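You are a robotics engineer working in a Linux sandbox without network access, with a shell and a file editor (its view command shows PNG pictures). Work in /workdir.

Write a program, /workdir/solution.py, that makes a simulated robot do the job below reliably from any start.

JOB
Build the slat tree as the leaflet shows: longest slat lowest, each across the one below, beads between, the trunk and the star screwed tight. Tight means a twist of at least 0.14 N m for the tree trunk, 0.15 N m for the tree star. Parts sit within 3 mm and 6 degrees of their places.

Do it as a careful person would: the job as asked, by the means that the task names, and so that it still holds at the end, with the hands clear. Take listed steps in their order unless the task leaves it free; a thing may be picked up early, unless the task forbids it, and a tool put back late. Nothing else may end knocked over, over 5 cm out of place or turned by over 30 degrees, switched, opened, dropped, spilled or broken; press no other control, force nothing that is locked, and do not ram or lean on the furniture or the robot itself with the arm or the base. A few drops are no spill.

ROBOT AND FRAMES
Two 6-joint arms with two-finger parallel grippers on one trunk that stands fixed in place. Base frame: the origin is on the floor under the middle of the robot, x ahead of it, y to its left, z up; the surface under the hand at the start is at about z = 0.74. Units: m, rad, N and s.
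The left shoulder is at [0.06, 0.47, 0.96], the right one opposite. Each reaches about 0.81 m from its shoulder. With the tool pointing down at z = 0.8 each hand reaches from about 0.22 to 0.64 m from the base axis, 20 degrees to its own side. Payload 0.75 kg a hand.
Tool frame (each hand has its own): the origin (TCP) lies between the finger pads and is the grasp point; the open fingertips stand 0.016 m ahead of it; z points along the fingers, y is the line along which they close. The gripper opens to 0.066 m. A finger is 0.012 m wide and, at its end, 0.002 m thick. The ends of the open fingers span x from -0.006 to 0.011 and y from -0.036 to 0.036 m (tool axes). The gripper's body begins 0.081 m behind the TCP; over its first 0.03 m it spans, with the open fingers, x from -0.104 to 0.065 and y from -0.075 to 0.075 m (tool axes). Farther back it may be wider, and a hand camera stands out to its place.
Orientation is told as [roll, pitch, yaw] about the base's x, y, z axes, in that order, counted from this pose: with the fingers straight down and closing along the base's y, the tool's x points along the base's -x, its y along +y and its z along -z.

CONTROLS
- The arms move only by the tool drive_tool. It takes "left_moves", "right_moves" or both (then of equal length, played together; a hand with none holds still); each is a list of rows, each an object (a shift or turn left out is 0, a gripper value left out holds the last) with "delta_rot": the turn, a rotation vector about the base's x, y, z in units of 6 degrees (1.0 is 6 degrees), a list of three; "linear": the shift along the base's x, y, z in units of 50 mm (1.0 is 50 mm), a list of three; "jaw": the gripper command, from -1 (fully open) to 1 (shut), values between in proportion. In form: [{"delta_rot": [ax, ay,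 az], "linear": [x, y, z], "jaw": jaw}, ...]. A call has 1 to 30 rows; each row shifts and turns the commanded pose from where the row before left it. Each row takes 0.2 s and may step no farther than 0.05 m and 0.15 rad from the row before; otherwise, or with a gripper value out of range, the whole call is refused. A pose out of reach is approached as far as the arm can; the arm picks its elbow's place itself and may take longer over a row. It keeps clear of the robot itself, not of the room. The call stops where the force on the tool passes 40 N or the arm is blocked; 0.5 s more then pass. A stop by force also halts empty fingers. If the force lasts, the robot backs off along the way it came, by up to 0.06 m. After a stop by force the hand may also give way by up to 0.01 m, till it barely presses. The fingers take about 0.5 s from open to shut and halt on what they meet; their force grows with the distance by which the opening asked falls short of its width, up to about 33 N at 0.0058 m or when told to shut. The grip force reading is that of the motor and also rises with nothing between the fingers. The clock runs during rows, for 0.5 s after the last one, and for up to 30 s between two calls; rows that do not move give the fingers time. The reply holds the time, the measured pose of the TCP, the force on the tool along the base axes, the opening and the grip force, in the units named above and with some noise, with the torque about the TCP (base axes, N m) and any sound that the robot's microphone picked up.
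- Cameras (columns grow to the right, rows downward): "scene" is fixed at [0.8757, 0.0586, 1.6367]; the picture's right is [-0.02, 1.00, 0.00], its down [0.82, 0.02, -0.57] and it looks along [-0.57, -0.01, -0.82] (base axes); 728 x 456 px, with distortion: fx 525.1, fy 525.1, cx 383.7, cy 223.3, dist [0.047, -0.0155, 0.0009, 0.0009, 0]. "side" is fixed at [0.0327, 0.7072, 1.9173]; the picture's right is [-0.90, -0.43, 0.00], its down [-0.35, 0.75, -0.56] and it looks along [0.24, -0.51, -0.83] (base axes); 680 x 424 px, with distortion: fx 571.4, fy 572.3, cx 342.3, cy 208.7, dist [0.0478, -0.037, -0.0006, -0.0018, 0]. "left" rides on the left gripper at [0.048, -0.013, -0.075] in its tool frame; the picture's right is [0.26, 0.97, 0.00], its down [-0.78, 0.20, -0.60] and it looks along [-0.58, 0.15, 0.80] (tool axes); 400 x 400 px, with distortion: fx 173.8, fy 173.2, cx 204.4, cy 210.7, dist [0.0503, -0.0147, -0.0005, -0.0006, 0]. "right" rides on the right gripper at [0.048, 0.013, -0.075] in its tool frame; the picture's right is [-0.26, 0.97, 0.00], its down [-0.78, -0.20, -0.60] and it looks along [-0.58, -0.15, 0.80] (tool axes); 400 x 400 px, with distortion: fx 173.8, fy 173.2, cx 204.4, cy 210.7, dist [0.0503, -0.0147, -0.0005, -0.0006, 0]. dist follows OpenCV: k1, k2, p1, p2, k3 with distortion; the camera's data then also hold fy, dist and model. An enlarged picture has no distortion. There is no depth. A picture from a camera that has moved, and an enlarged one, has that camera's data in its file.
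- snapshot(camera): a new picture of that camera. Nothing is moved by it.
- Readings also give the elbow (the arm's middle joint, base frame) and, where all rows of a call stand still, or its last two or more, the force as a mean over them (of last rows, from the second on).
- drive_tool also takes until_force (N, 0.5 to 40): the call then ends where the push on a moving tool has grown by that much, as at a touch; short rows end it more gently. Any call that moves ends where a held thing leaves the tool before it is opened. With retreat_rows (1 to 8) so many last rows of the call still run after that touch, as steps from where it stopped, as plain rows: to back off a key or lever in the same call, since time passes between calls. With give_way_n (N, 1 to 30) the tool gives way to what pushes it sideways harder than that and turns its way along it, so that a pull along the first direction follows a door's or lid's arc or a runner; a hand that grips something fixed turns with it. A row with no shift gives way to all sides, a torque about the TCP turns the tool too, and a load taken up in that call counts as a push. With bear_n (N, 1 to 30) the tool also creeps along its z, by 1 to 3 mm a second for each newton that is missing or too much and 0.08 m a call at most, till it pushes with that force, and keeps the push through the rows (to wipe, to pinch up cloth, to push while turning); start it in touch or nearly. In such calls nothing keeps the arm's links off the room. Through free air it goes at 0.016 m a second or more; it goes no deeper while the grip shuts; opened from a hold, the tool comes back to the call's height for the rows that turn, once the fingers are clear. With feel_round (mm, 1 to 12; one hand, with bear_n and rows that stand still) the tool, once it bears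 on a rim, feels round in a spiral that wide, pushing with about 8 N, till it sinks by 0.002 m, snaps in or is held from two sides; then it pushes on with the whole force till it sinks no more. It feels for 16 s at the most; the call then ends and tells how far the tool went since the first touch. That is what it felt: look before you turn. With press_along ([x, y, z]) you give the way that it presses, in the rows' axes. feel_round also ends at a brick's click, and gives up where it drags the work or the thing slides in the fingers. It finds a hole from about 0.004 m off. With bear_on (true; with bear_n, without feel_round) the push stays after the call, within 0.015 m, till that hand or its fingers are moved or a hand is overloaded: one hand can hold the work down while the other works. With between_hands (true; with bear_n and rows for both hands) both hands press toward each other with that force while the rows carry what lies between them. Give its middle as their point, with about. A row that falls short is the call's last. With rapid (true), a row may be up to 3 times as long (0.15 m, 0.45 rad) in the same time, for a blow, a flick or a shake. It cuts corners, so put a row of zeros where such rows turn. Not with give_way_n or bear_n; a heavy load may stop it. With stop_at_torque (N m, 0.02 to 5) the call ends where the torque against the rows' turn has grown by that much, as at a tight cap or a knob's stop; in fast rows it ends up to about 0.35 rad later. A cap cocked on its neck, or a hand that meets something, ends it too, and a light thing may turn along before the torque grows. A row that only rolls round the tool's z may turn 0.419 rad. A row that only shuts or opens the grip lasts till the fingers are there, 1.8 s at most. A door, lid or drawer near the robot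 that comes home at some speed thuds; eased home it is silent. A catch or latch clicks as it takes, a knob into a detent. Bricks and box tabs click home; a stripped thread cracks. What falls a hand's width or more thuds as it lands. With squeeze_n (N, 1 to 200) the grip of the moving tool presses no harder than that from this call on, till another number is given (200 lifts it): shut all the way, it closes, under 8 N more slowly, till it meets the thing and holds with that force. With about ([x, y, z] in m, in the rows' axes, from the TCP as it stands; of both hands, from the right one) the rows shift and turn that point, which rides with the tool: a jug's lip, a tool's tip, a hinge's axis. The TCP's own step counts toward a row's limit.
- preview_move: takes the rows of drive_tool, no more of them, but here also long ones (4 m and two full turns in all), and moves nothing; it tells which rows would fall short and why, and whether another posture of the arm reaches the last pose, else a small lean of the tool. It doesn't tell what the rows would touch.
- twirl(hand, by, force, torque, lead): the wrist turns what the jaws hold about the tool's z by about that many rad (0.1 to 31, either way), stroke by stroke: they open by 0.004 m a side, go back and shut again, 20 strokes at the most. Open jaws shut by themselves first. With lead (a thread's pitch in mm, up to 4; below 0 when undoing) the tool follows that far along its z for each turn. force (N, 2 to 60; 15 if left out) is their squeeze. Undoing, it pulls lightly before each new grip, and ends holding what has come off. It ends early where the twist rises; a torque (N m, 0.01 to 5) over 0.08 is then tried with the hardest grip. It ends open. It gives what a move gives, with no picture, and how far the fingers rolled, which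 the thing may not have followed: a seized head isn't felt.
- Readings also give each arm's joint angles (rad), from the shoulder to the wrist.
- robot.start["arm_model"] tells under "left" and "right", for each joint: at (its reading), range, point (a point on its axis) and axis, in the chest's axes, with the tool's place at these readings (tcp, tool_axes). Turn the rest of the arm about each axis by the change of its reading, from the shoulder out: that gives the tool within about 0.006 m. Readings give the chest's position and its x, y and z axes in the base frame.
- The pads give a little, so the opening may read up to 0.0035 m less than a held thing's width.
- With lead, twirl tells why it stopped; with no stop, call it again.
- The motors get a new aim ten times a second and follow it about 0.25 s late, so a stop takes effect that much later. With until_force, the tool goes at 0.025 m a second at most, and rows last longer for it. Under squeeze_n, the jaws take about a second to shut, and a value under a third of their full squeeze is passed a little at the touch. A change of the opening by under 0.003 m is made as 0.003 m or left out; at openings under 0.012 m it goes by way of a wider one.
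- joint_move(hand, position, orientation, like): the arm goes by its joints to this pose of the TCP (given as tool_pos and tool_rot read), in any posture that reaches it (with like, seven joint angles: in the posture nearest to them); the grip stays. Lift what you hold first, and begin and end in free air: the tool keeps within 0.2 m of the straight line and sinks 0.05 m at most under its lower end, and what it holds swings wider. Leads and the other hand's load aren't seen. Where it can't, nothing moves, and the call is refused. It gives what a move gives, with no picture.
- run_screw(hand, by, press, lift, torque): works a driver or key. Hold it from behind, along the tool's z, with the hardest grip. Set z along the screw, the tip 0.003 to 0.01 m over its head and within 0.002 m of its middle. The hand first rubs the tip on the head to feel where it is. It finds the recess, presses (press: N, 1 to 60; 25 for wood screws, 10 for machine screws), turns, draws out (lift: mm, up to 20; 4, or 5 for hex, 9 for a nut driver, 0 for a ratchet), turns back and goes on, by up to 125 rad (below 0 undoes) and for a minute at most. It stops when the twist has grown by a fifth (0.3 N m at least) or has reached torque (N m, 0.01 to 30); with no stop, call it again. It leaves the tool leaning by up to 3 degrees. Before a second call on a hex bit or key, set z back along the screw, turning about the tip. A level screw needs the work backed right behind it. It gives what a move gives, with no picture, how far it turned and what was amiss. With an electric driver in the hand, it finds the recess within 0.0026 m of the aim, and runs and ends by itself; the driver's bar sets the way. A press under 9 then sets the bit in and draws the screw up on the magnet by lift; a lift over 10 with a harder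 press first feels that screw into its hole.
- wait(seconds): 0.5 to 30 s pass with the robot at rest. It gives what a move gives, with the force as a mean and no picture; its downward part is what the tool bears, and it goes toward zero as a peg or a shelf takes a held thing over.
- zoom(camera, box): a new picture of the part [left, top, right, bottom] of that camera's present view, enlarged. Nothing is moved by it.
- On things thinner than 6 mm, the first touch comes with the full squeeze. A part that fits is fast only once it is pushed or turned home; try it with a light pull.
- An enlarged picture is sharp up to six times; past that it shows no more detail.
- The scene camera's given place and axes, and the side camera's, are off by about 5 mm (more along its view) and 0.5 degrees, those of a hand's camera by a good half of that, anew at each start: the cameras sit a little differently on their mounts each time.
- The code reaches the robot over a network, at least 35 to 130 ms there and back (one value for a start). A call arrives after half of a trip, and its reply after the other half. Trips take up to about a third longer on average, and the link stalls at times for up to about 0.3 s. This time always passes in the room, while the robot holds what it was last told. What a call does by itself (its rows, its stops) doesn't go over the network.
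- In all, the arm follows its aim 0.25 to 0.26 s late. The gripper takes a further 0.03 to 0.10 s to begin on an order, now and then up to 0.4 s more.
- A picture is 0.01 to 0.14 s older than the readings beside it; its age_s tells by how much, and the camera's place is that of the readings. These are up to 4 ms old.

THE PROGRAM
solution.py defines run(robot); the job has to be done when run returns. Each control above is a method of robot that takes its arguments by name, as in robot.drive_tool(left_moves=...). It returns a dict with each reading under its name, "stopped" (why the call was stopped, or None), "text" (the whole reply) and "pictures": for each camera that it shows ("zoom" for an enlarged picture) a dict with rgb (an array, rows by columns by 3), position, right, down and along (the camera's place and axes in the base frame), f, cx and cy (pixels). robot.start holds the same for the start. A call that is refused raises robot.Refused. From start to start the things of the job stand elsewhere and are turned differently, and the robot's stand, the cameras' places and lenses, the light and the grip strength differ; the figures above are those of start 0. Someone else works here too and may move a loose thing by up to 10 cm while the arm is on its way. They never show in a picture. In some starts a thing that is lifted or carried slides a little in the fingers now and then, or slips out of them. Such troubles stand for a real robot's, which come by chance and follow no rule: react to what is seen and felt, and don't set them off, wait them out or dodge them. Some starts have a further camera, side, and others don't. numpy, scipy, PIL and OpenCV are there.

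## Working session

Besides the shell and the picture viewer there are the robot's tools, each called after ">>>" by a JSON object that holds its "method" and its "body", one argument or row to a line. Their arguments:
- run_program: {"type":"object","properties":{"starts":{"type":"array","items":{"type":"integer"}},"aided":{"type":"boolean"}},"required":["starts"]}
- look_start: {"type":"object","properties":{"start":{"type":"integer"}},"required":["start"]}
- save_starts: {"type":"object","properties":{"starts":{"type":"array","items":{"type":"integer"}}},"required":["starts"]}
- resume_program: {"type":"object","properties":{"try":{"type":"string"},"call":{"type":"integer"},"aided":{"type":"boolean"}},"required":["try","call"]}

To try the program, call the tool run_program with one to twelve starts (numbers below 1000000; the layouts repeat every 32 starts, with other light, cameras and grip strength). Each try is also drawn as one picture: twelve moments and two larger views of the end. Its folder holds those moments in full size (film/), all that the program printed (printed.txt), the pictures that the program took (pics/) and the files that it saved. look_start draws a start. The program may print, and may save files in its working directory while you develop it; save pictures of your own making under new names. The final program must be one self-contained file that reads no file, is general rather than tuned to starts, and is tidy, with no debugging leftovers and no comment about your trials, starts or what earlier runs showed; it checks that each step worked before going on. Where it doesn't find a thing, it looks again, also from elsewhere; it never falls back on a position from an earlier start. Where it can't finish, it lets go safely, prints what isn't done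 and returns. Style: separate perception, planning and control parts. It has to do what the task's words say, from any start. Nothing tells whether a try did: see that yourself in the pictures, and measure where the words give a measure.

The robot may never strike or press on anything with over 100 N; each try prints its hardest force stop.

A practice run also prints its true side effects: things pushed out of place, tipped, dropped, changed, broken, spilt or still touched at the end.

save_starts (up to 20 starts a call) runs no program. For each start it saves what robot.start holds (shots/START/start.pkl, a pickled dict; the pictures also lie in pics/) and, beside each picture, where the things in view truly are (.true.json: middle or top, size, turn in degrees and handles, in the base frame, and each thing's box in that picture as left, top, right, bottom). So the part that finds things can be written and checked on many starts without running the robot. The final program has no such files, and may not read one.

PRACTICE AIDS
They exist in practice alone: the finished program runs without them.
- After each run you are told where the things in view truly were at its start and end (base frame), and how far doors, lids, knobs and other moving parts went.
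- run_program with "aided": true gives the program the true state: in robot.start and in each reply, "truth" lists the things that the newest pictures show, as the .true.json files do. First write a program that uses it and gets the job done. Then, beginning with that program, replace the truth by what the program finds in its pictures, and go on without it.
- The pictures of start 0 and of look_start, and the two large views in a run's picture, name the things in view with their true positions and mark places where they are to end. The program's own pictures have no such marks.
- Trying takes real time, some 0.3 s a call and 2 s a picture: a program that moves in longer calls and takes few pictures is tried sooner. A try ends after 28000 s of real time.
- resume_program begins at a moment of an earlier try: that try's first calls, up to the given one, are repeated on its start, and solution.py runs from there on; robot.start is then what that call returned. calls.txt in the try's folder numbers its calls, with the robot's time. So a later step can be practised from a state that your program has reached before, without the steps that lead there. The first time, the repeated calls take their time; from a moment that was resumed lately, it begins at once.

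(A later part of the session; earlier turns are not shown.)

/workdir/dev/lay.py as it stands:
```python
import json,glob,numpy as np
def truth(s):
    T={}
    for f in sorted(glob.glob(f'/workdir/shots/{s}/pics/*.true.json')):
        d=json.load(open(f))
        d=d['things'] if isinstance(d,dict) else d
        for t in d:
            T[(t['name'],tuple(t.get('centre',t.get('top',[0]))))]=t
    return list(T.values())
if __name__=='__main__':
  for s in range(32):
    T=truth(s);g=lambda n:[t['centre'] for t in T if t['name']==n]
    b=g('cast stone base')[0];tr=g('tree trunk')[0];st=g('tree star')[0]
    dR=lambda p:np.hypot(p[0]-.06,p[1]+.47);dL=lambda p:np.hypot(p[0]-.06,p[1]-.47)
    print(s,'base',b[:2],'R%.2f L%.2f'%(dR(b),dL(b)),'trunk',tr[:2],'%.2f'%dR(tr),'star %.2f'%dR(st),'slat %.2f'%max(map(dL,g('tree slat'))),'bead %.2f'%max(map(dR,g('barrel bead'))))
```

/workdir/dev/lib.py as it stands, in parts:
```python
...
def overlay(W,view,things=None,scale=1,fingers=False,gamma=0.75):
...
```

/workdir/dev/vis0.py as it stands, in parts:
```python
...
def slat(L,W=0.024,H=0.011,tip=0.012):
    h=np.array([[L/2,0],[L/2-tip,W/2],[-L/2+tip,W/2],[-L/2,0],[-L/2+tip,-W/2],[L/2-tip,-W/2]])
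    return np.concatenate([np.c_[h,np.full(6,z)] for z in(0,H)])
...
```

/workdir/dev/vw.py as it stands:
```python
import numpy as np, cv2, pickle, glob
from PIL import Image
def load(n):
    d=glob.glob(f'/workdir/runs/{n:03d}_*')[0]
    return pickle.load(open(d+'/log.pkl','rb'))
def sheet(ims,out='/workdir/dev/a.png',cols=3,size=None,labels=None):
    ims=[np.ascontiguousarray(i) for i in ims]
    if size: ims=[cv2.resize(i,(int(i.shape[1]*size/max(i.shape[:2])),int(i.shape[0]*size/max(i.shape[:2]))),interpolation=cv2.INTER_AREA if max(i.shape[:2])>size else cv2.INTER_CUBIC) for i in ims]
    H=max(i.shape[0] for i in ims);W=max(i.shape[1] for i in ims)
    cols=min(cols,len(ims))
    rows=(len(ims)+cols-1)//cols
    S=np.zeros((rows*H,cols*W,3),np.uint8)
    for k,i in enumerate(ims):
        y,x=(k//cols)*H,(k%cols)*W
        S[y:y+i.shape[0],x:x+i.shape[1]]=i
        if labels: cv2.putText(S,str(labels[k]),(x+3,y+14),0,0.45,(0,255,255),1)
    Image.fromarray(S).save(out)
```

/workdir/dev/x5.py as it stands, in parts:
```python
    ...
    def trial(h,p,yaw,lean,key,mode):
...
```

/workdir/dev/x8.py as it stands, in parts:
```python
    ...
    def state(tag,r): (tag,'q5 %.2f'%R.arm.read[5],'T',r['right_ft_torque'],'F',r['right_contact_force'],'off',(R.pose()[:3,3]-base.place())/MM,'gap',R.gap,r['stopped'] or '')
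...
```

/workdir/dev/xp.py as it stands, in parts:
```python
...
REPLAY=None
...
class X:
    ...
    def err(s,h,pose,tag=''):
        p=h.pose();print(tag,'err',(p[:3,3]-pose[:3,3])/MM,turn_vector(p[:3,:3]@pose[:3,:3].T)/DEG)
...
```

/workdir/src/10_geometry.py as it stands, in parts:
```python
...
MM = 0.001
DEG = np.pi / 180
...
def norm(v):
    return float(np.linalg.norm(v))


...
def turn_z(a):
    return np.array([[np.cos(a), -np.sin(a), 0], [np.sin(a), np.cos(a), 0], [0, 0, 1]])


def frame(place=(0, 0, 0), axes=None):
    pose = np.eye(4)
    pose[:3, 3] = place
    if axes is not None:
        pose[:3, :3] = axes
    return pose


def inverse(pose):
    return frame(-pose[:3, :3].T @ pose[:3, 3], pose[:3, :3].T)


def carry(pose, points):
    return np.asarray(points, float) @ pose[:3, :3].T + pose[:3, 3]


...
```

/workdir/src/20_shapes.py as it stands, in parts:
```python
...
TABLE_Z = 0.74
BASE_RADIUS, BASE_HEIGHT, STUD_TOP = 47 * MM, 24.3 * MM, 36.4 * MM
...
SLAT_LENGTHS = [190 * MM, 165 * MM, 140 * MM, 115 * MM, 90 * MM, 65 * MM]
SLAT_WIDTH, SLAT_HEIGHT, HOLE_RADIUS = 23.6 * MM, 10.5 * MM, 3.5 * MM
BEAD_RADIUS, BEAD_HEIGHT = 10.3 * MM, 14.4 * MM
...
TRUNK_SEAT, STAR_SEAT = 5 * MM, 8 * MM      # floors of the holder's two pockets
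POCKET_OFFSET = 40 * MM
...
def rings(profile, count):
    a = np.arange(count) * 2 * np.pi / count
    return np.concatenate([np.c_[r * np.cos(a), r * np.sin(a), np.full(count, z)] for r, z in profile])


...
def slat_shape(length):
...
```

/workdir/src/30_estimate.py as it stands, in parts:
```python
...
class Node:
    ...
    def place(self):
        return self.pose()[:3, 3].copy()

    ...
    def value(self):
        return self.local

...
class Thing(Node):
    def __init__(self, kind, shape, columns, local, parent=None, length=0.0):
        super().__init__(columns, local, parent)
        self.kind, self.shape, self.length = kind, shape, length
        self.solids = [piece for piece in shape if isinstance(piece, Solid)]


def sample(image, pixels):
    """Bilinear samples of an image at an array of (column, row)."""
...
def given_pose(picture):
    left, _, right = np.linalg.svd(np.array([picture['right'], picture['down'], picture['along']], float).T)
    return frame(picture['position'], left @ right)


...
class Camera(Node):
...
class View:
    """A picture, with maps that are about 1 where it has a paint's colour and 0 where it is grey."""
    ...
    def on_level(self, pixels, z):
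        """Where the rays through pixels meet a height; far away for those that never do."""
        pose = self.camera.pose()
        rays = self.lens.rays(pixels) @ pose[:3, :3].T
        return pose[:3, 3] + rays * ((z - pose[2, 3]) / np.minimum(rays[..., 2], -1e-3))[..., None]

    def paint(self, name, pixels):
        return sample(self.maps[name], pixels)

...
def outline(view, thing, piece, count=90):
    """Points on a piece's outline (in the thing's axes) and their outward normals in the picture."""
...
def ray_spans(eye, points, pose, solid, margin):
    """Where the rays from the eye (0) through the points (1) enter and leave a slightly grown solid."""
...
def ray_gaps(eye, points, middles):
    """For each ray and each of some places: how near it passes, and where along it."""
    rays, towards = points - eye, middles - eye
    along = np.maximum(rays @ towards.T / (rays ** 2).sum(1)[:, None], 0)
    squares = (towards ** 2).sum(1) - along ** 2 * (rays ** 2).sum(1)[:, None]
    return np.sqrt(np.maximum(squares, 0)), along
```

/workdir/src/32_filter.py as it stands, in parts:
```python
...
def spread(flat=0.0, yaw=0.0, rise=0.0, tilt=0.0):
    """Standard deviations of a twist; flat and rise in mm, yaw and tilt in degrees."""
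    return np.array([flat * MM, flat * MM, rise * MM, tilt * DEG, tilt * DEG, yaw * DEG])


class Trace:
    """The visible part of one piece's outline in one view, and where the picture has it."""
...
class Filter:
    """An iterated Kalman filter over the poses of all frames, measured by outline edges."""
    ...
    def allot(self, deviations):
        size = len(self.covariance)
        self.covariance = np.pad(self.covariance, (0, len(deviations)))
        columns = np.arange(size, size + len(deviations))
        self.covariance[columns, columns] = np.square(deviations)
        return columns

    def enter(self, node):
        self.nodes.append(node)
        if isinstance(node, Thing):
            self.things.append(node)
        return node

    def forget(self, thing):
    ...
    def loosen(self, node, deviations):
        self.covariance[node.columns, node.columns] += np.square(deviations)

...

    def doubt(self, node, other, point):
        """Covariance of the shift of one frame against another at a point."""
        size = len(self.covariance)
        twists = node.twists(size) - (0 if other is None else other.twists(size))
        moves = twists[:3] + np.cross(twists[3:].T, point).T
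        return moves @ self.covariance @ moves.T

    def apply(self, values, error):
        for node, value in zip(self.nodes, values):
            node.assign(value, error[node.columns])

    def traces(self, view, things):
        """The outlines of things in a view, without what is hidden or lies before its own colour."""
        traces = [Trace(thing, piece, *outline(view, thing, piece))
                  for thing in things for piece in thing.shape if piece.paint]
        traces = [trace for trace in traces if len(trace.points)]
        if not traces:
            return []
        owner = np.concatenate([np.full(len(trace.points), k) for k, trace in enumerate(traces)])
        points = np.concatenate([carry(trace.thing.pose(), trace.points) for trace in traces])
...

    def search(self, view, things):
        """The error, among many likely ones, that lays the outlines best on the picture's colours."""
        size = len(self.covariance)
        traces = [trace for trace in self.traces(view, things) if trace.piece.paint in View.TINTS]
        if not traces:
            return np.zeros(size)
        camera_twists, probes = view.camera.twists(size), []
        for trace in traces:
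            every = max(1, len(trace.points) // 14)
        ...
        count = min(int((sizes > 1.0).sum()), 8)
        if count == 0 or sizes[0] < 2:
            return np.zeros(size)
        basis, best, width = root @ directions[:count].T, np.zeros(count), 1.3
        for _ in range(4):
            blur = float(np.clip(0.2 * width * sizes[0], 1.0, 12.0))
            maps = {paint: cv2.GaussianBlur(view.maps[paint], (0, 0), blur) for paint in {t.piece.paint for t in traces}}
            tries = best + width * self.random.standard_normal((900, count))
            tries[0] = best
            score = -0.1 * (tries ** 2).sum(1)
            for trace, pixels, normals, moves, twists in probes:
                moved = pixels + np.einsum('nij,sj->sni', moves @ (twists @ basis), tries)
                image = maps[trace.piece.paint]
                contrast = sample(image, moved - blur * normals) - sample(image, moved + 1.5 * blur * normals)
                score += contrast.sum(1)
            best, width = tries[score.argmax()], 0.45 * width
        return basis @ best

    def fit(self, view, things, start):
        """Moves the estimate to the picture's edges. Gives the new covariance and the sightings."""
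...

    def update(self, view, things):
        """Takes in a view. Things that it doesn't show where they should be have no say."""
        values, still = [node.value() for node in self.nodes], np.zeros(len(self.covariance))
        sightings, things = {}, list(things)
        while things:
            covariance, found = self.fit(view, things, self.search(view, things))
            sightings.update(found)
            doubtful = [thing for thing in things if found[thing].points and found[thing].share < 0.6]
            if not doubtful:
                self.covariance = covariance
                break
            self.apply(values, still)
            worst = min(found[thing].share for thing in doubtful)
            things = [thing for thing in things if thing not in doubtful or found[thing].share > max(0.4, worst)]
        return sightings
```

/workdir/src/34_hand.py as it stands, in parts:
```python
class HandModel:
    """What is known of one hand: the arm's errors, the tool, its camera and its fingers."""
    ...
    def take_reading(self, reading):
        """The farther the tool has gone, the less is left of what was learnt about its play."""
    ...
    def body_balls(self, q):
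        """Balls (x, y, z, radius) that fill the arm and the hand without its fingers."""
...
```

View /workdir/dev/a.png

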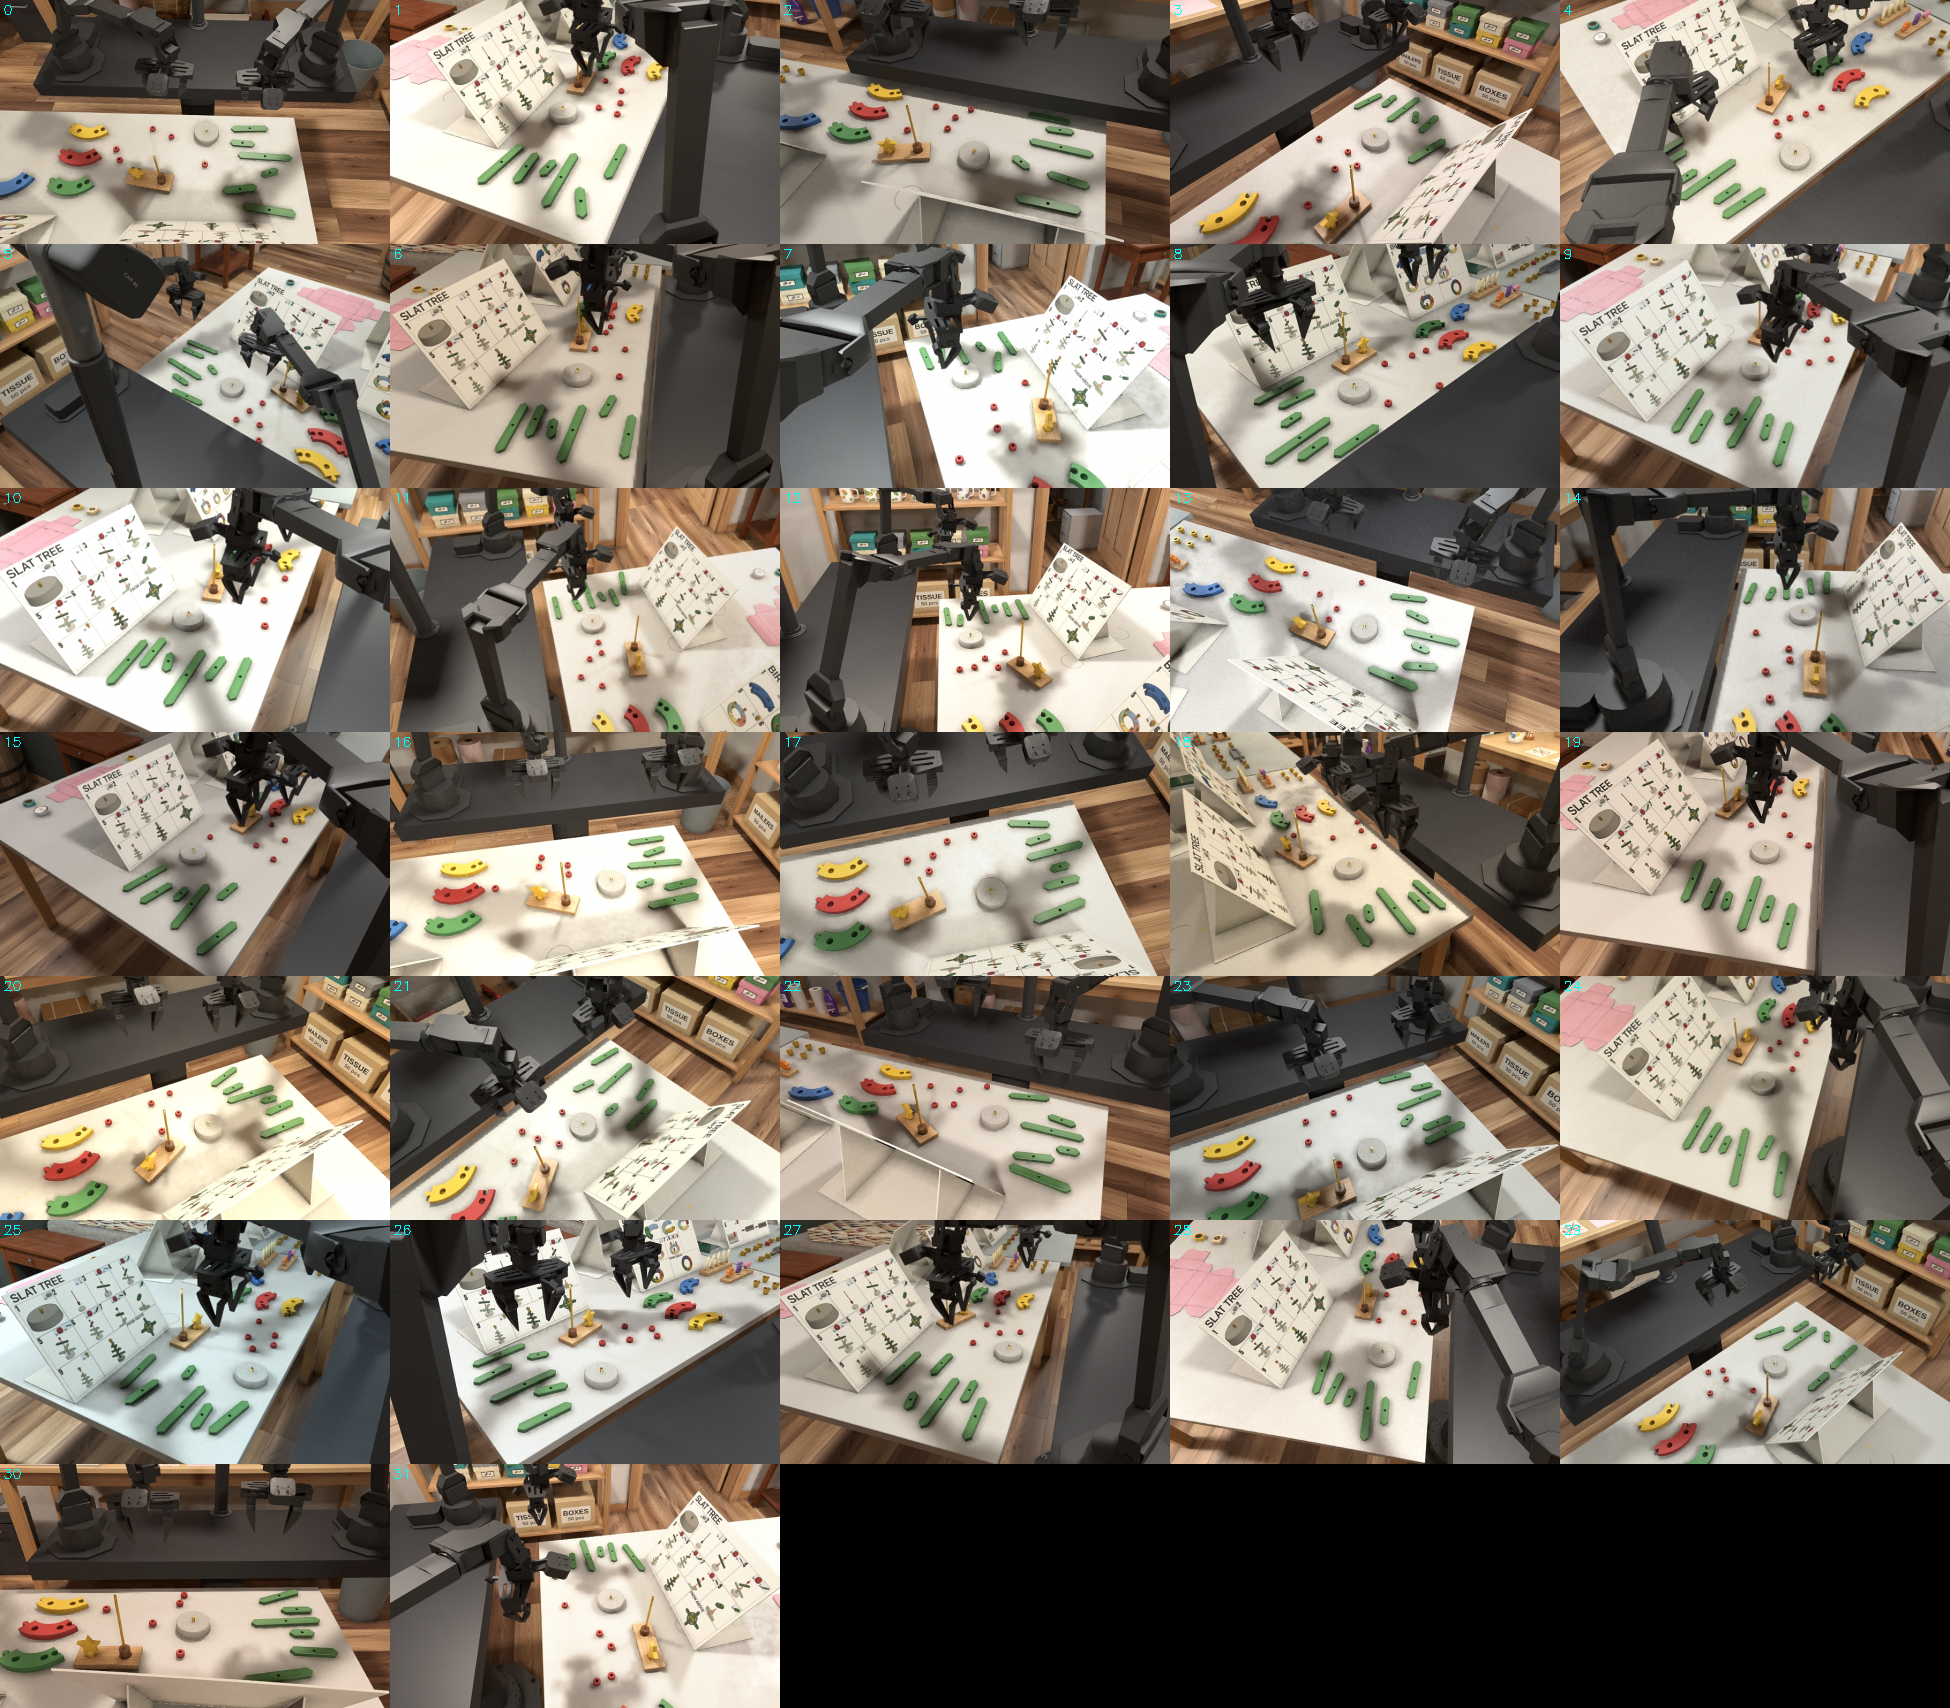

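```bash
cd /workdir
python - <<'E'
s=open('src/32_filter.py').read()
s=s.replace('''    def doubt(self, node, other, point):''','''    def sight(self, thing, camera, deviations):
        """Takes a thing's place as read off a picture, so that it shares that camera's errors."""
        size, pose = len(self.covariance), thing.pose()
        ray, twists = pose[:3, 3] - camera.place(), camera.twists(size)
        moves = twists[:3] + np.cross(twists[3:].T, pose[:3, 3]).T
        moves -= np.outer(ray / ray[2], moves[2])
        change = np.eye(size)
        change[thing.columns] = np.vstack([pose[:3, :3].T @ moves, np.outer(pose[2, :3], twists[5])])
        self.covariance = change @ self.covariance @ change.T
        self.loosen(thing, deviations)

    def doubt(self, node, other, point):''')
a=s.index("    def traces(self");b=s.index("    def search(self")
s=s[:a]+'''    def hidden(self, view, points, paints, owners):
        """Which points lie behind something, or before their own colour. Owners are (thing, piece) and rows."""
        eye, result = view.camera.place(), np.zeros(len(points), bool)
        for thing in self.things + [finger for hand in self.hands for finger in hand.fingers]:
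            pose, margin = thing.pose(), (1.5 if thing.kind == 'finger' else 0.7) * MM
            gaps = ray_gaps(eye, points, carry(pose, [solid.middle for solid in thing.solids]))[0]
            for solid, gap in zip(thing.solids, gaps.T):
                near = (gap < solid.radius + 2 * margin) & ~result
                for owner, piece, rows in owners:
                    if owner is thing and (piece is solid or not isinstance(piece, Solid)):
                        near[rows] = False
                rows = np.flatnonzero(near)
                if len(rows):
                    enters, leaves = ray_spans(eye, points[rows], pose, solid, margin)
                    behind = (paints[rows] == solid.paint) & (solid.paint != 'stone')
                    result[rows[(enters < leaves) & (leaves > 0) & ((enters < 1) | behind)]] = True
        for hand in self.hands:
            if view.camera.parent is not hand.tool:
                balls = hand.body_balls(hand.arm.read)
                gaps, along = ray_gaps(eye, points, balls[:, :3])
                result |= ((gaps < balls[:, 3]) & (along < 1)).any(1)
        return result

    def shows(self, view, thing, points, paint=''):
        """Which of some points on or beside a thing are open to view."""
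        hidden = self.hidden(view, points, np.full(len(points), paint), [(thing, None, slice(None))])
        return view.lens.shows(view.pixels(points), 2) & ~hidden

    def traces(self, view, things):
        """The parts of the things' outlines that a view should show."""
        traces = [Trace(thing, piece, *outline(view, thing, piece))
                  for thing in things for piece in thing.shape if piece.paint]
        traces = [trace for trace in traces if len(trace.points)]
        if not traces:
            return []
        ends = np.cumsum([len(trace.points) for trace in traces])
        owners = [(trace.thing, trace.piece, slice(end - len(trace.points), end)) for trace, end in zip(traces, ends)]
        points = np.concatenate([carry(trace.thing.pose(), trace.points) for trace in traces])
        paints = np.concatenate([np.full(len(trace.points), trace.piece.paint) for trace in traces])
        keep = ~self.hidden(view, points, paints, owners)
        for trace, (_, _, rows) in zip(traces, owners):
            trace.points, trace.normals = trace.points[keep[rows]], trace.normals[keep[rows]]
        return [trace for trace in traces if len(trace.points) >= 3]

'''+s[b:]
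s=s.replace("            tries[0] = best\n","            tries[0], tries[1] = best, 0\n")
s=s.replace('''    def update(self, view, things):''','''    def trial(self, view, thing):
        """How well a thing could be fitted to a view, and its pose then. Changes nothing."""
        values, still = [node.value() for node in self.nodes], np.zeros(len(self.covariance))
        sighting, local = self.fit(view, [thing], still)[1][thing], thing.local
        self.apply(values, still)
        return sighting, local

    def update(self, view, things):''')
open('src/32_filter.py','w').write(s)
E
cat > src/36_scene.py <<'E'


# ======================================================================================
# Perception, 3: finding the kit's parts
# ======================================================================================

SHAPES = {'bead': bead_shape, 'base': base_shape, 'trunk': trunk_shape, 'star': star_shape, 'holder': holder_shape}
ZONE = np.array([[0.13, -0.42], [0.80, 0.42]])      # the part of the room that is searched
ON_TABLE = spread(3, 5, 0.1, 0.05)
IN_POCKET = spread(1.5, 15, 0.3, 0.7)


class Blob:
    """A patch of one colour, laid on a level: its middle, length, width and direction."""

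    def __init__(self, view, contour, z):
        pixels = contour[:, 0].astype(float)
        middle, sides, angle = cv2.minAreaRect(view.on_level(pixels, z)[:, :2].astype(np.float32) / MM)
        self.middle = np.array(middle) * MM
        ray = np.r_[self.middle, z] - view.camera.place()
        self.pixel = norm(ray) / view.lens.focal[0]
        self.length, self.width = max(sides) * MM + self.pixel, min(sides) * MM + self.pixel
        self.yaw = angle * DEG + (np.pi / 2 if sides[1] > sides[0] else 0)
        self.smear = ray[:2] / max(-ray[2], 0.01)     # how far a unit of height is thrown along the level
        self.whole = view.lens.shows(pixels, 2).all()

    def smear_along(self, yaw):
        return abs(self.smear @ [np.cos(yaw), np.sin(yaw)])


def blobs(view, mask, z):
    contours = cv2.findContours(mask.astype(np.uint8), cv2.RETR_EXTERNAL, cv2.CHAIN_APPROX_SIMPLE)[0]
    found = [Blob(view, contour, z) for contour in contours if len(contour) >= 3]
    return [blob for blob in found if blob.whole and norm(blob.smear) < 2
            and (blob.middle > ZONE[0]).all() and (blob.middle < ZONE[1]).all()]


def resting(place, yaw=0.0, rise=0.0):
    return frame((place[0], place[1], TABLE_Z + rise), turn_z(yaw))


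def slat_guesses(view, free):
    for blob in blobs(view, (view.maps['green'] > 0.45) & free, TABLE_Z + SLAT_HEIGHT / 2):
        length = blob.length - 0.7 * SLAT_HEIGHT * blob.smear_along(blob.yaw)
        width = blob.width - SLAT_HEIGHT * blob.smear_along(blob.yaw + np.pi / 2)
        if abs(width - SLAT_WIDTH) < 9 * MM:
            yield [(resting(blob.middle, blob.yaw), ON_TABLE, size) for size in SLAT_LENGTHS
                   if abs(size - 4 * MM - length) < 8 * MM + 0.06 * size]


def bead_guesses(view, free):
    for blob in blobs(view, (view.maps['red'] > 0.5) & free, TABLE_Z + BEAD_HEIGHT / 2):
        if 12 * MM < blob.width < 27 * MM and 16 * MM < blob.length < (27 + 18 * norm(blob.smear)) * MM:
            yield [(resting(blob.middle), ON_TABLE, 0)]


def base_guesses(view, free):
    """The stone has no colour of its own, so each brass speck is tried as its stud."""
    red, green, blue = np.moveaxis(np.log(view.smooth + 6), -1, 0)
    brass = np.where(red > green - 0.02, np.minimum(green - blue, 3 * (2 * green - red - blue) + 0.2), 0)
    for blob in blobs(view, (brass > 0.2) & free, TABLE_Z + (BASE_HEIGHT + STUD_TOP) / 2):
        if 3 * MM < blob.width < 13 * MM and blob.length < (14 + 15 * norm(blob.smear)) * MM:
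            around = np.r_[blob.middle, TABLE_Z + BASE_HEIGHT] + rings([(35 * MM, 0)], 16)
            if view.paint('stone', view.pixels(around)).mean() > 0.5:
                yield [(resting(blob.middle), ON_TABLE, 0)]


def holder_guesses(view, free):
    """The trunk and the star cut the board's picture, so it is sought as a rectangle, not as a patch."""
    step = 4 * MM
    grid = np.stack(np.meshgrid(*[np.arange(*ends, step) for ends in ZONE.T], indexing='ij'), -1)
    pixels = view.pixels(np.dstack([grid, np.full(grid.shape[:2], TABLE_Z + 10 * MM)]))
    wood = view.paint('wood', pixels) * view.lens.shows(pixels) * sample(free.astype(np.float32), pixels)
    offsets, yaws = np.stack(np.meshgrid(*[np.arange(-26, 27) * step] * 2, indexing='ij'), -1), np.arange(0, np.pi, 6 * DEG)
    scores = []
    for yaw in yaws:
        outside = (np.abs(offsets @ turn_z(yaw)[:2, :2]) - [75 * MM, 30 * MM]).max(-1)
        core, ring = outside < 0, (outside > 8 * MM) & (outside < 22 * MM)
        scores.append(cv2.filter2D(wood, -1, (core / core.sum() - 2 * ring / ring.sum()).astype(np.float32)))
    k, i, j = np.unravel_index(np.argmax(scores), np.shape(scores))
    if scores[k][i, j] > 0.25:
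        yield [(resting(grid[i, j], yaws[k]), spread(5, 5, 0.1, 0.05), 0)]


class Scene:
    """What is known of the room, and the means to learn more from the cameras."""

    def __init__(self, robot, world):
        self.robot, self.world = robot, world
        self.cameras = {hand.name: hand.camera for hand in world.hands}
        for name, picture in robot.start['pictures'].items():
            if name not in self.cameras:
                self.cameras[name] = world.enter(
                    Camera(name, world.allot(spread(5, 0.5, 8, 0.5)), given_pose(picture), None, picture))

    def all(self, kind):
        return [thing for thing in self.world.things if thing.kind == kind]

    def loose(self, kind, length=0.0):
        """The things of a kind that lie about, the best confirmed first."""
        return sorted((thing for thing in self.all(kind) if thing.length == length and thing.parent is None),
                      key=lambda thing: -thing.credit)

    def view(self, name, picture):
        for hand in self.world.hands:
            if hand.name == name:
                hand.take_reading(given_pose(picture) @ inverse(hand.camera.given))
        return View(self.cameras[name], picture)

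    def snapshot(self, name):
        return self.view(name, self.robot.snapshot(camera=name)['pictures'][name])

    def close_up(self, name, point, radius):
        """An enlarged view of a ball, or None where that camera doesn't face it."""
        camera = self.cameras[name]
        seen = carry(inverse(camera.pose()), point)
        middle = camera.lens.pixels(seen)
        if seen[2] < 0.03 or not camera.lens.shows(middle, 8):
            return None
        half = max(radius * camera.lens.focal[0] * norm(seen) / seen[2] ** 2, camera.lens.size.max() / 16)
        box = np.clip([middle - half, middle + half], 0, camera.lens.size).ravel()
        return self.view(name, self.robot.zoom(camera=name, box=box.tolist())['pictures']['zoom'])

    def study(self, view):
        """Fits what is known to a view and tells how well each thing showed."""
        for thing in self.world.things:
            self.world.loosen(thing, spread(0.05, 0.03))
        sightings = self.world.update(view, self.world.things)
        for thing, sighting in sightings.items():
            if thing.kind == 'slat' and sighting.seen and self.slat_ends(view, thing) < 0:
                sighting.seen, sighting.missing = False, True
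        return sightings

    def slat_ends(self, view, slat):
        """-1 where an end isn't where its length says, 1 where both are, 0 where that can't be seen."""
        half = slat.length / 2
        along = np.array([half - 8 * MM, 8 * MM - half, half + 9 * MM, -half - 9 * MM])
        local = np.c_[along, np.zeros(4), np.full(4, SLAT_HEIGHT)]
        eye = carry(inverse(slat.pose()), view.camera.place())
        local[2:, 2] *= np.sign(along[2:]) * (along[2:] - eye[0]) > 0
        points = carry(slat.pose(), local)
        shown = self.world.shows(view, slat, points, 'green')
        wrong = (view.paint('green', view.pixels(points)) > 0.4) != [True, True, False, False]
        return -1 if (wrong & shown).any() else int(shown.all())

    def take_stock(self, view):
        """Drops loose things that a view doesn't bear out, and adds those that it shows anew."""
        sightings = self.study(view)
        for thing, sighting in sightings.items():
            thing.credit = min(thing.credit + sighting.seen, 3) - 2 * sighting.missing
            if thing.credit <= 0 and thing.parent is None and not any(t.parent is thing for t in self.world.things):
                self.world.forget(thing)
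        free = self.unexplained(view, [thing for thing, sighting in sightings.items() if not sighting.missing])
        for kind, guesses in (('holder', holder_guesses), ('base', base_guesses), ('slat', slat_guesses), ('bead', bead_guesses)):
            if kind in ('slat', 'bead') or not any(thing.credit > 1 for thing in self.all(kind)):
                for options in guesses(view, free):
                    self.adopt(view, kind, options)
                if kind == 'holder':
                    self.search_pockets(view)

    def search_pockets(self, view):
        for holder in self.loose('holder')[:1]:
            for kind, seat in (('star', STAR_SEAT), ('trunk', TRUNK_SEAT)):
                if not self.all(kind):
                    self.adopt(view, kind, [(holder.pose() @ frame((side * POCKET_OFFSET, 0, seat)), IN_POCKET, 0)
                                            for side in (-1, 1)])

    @staticmethod
    def unexplained(view, things):
        mask = np.ones(view.rgb.shape[:2], np.uint8)
        for thing in things:
            for solid in thing.solids:
                seen = carry(inverse(view.camera.pose()) @ thing.pose(), solid.coarse)
                if seen[:, 2].min() > 0.02:
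                    cv2.fillConvexPoly(mask, cv2.convexHull(view.lens.pixels(seen).round().astype(np.int32)), 0)
        return cv2.erode(mask, np.ones((5, 5), np.uint8)) > 0

    def add(self, view, kind, pose, deviations, length):
        shape = slat_shape(length) if kind == 'slat' else SHAPES[kind]()
        thing = self.world.enter(Thing(kind, shape, self.world.allot(deviations), pose, None, length))
        self.world.sight(thing, view.camera, deviations)
        return thing

    def adopt(self, view, kind, options):
        """Tries guesses at one thing, each a pose, its spread and a length, and keeps the best that fits."""
        best, best_share = None, 0.55 if kind in ('trunk', 'star', 'holder') else 0.7
        for pose, deviations, length in options:
            thing = self.add(view, kind, pose, deviations, length)
            sighting, thing.local = self.world.trial(view, thing)
            if sighting.points >= 12 and sighting.share > best_share and (kind != 'slat' or self.slat_ends(view, thing) > 0):
                best, best_share = (thing.local, deviations, length), sighting.share
            self.world.forget(thing)
        if best:
            self.world.update(view, [self.add(view, kind, *best)])
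E
python - <<'E'
s=open('/workdir/src/30_estimate.py').read()
s=s.replace("""        self.solids = [piece for piece in shape if isinstance(piece, Solid)]
""","""        self.solids = [piece for piece in shape if isinstance(piece, Solid)]
        self.credit = 1     # grows with the views that confirm it
""")
open('/workdir/src/30_estimate.py','w').write(s)
E
cat > dev/t3.py <<'E'
from lib import *
from lay import truth
import time
NAME={'slat':'tree slat','bead':'barrel bead','base':'cast stone base','trunk':'tree trunk','star':'tree star','holder':'trunk holder'}
def compare(W,T,tol=0.025):
    miss=[];used=set();err=[]
    for t in T:
        k=[a for a,b in NAME.items() if b==t['name']]
        if not k: continue
        c=[(norm(q.place()[:2]-t['centre'][:2]),id(q),q) for q in W.things if q.kind==k[0] and (k[0]!='slat' or abs(q.length-t['size'][0])<.005) and id(q) not in used]
        if c and min(c)[0]<tol: used.add(min(c)[1]);err.append(min(c)[0])
        else: miss.append(k[0]+('%d'%(t['size'][0]*1000) if k[0]=='slat' else ''))
    return miss,['%s%d@%.2f,%.2f c%d'%(q.kind,q.length*1000,*q.place()[:2],q.credit) for q in W.things if id(q) not in used],max(err,default=0)
class R: pass
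def setup(s):
    r=R();r.start=pickle.load(open(f'../shots/{s}/start.pkl','rb'));W=Filter();W.hands=[HandModel(W,n,r.start) for n in('left','right')]
    return r,W,Scene(r,W)
if __name__=='__main__':
  cams=sys.argv[1].split(',');ims=[]
  for s in (map(int,sys.argv[2].split(',')) if len(sys.argv)>2 else range(32)):
    r,W,S=setup(s);t=time.time()
    for c in cams:
        v=S.view(c,r.start['pictures'][c]);S.take_stock(v)
    m,f,e=compare(W,truth(s));print(s,'%.1fs'%(time.time()-t),'err %.1f'%(e/MM),'miss',' '.join(m),'| false',f)
    ims.append(overlay(W,v))
  if len(sys.argv)>2: sheet(ims,cols=2 if cams[-1] in('scene','side') else 4)
E
cd dev; python t3.py scene
```

```text
0 0.9s err 10.3 miss trunk star holder | false []
1 1.0s err 9.9 miss star | false []
2 1.0s err 3.0 miss  | false []
3 1.1s err 11.6 miss  | false []
4 1.5s err 6.1 miss slat165 slat115 slat65 | false []
5 0.9s err 11.4 miss star | false []
6 1.1s err 6.7 miss  | false []
7 1.0s err 4.9 miss slat190 slat115 slat90 | false []
8 1.1s err 7.7 miss  | false []
9 0.8s err 12.7 miss bead bead trunk star holder | false []
10 0.9s err 4.4 miss bead bead | false []
11 1.2s err 15.2 miss slat190 slat140 slat90 | false []
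12 1.0s err 24.2 miss slat190 slat140 slat90 | false []
13 1.3s err 4.0 miss  | false []
14 1.1s err 24.8 miss slat190 slat115 slat90 slat65 | false ['slat65@0.42,0.13 c1', 'slat90@0.31,0.12 c1', 'slat115@0.47,0.18 c1']
15 0.7s err 10.7 miss trunk star holder | false []
16 0.9s err 10.6 miss trunk star holder | false ['holder0@0.77,0.42 c1']
17 1.4s err 4.6 miss  | false []
18 1.5s err 10.0 miss  | false []
19 1.2s err 10.2 miss bead | false ['base0@0.44,-0.26 c1']
20 0.9s err 7.6 miss  | false []
21 1.4s err 16.1 miss  | false []
22 1.0s err 6.6 miss  | false []
23 0.8s err 15.7 miss trunk star holder | false ['holder0@0.79,0.41 c1']
24 1.2s err 10.6 miss  | false []
25 1.0s err 10.7 miss  | false ['holder0@0.62,-0.08 c1']
26 0.9s err 9.6 miss slat190 slat165 slat115 | false []
27 0.8s err 8.9 miss trunk star | false []
28 1.5s err 4.1 miss bead | false ['base0@0.20,-0.19 c1']
29 0.7s err 6.2 miss trunk star holder | false []
30 1.0s err 10.6 miss  | false []
31 0.9s err 7.3 miss slat140 | false []
```

```bash
cd /workdir; ls; wc -l src/* dev/*.py
```

```text
dev
pics
runs
shots
solution.py
src
start0
   144 src/10_geometry.py
   107 src/20_shapes.py
   273 src/30_estimate.py
   264 src/32_filter.py
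    48 src/34_hand.py
   194 src/36_scene.py
   100 src/50_control.py
    37 dev/base0.py
     5 dev/build.py
     9 dev/cam0.py
    31 dev/col.py
    11 dev/col2.py
    34 dev/err1.py
     6 dev/fing.py
    20 dev/fing2.py
    80 dev/fitshape.py
    19 dev/fr.py
    24 dev/fr2.py
    16 dev/kin0.py
    14 dev/lag.py
    12 dev/lag2.py
    22 dev/lag3.py
    14 dev/lag4.py
    14 dev/lag5.py
    14 dev/lag6.py
    15 dev/lay.py
    28 dev/lib.py
    17 dev/mont.py
    27 dev/ortho.py
     4 dev/q.py
    12 dev/reach.py
    16 dev/show.py
    28 dev/t1.py
    16 dev/t2.py
    26 dev/t3.py
    66 dev/vis0.py
    17 dev/vw.py
    47 dev/x1.py
    22 dev/x2.py
    25 dev/x3.py
    33 dev/x4.py
    38 dev/x5.py
    42 dev/x6.py
    57 dev/x7.py
    64 dev/x8.py
   138 dev/xp.py
  2250 total
```

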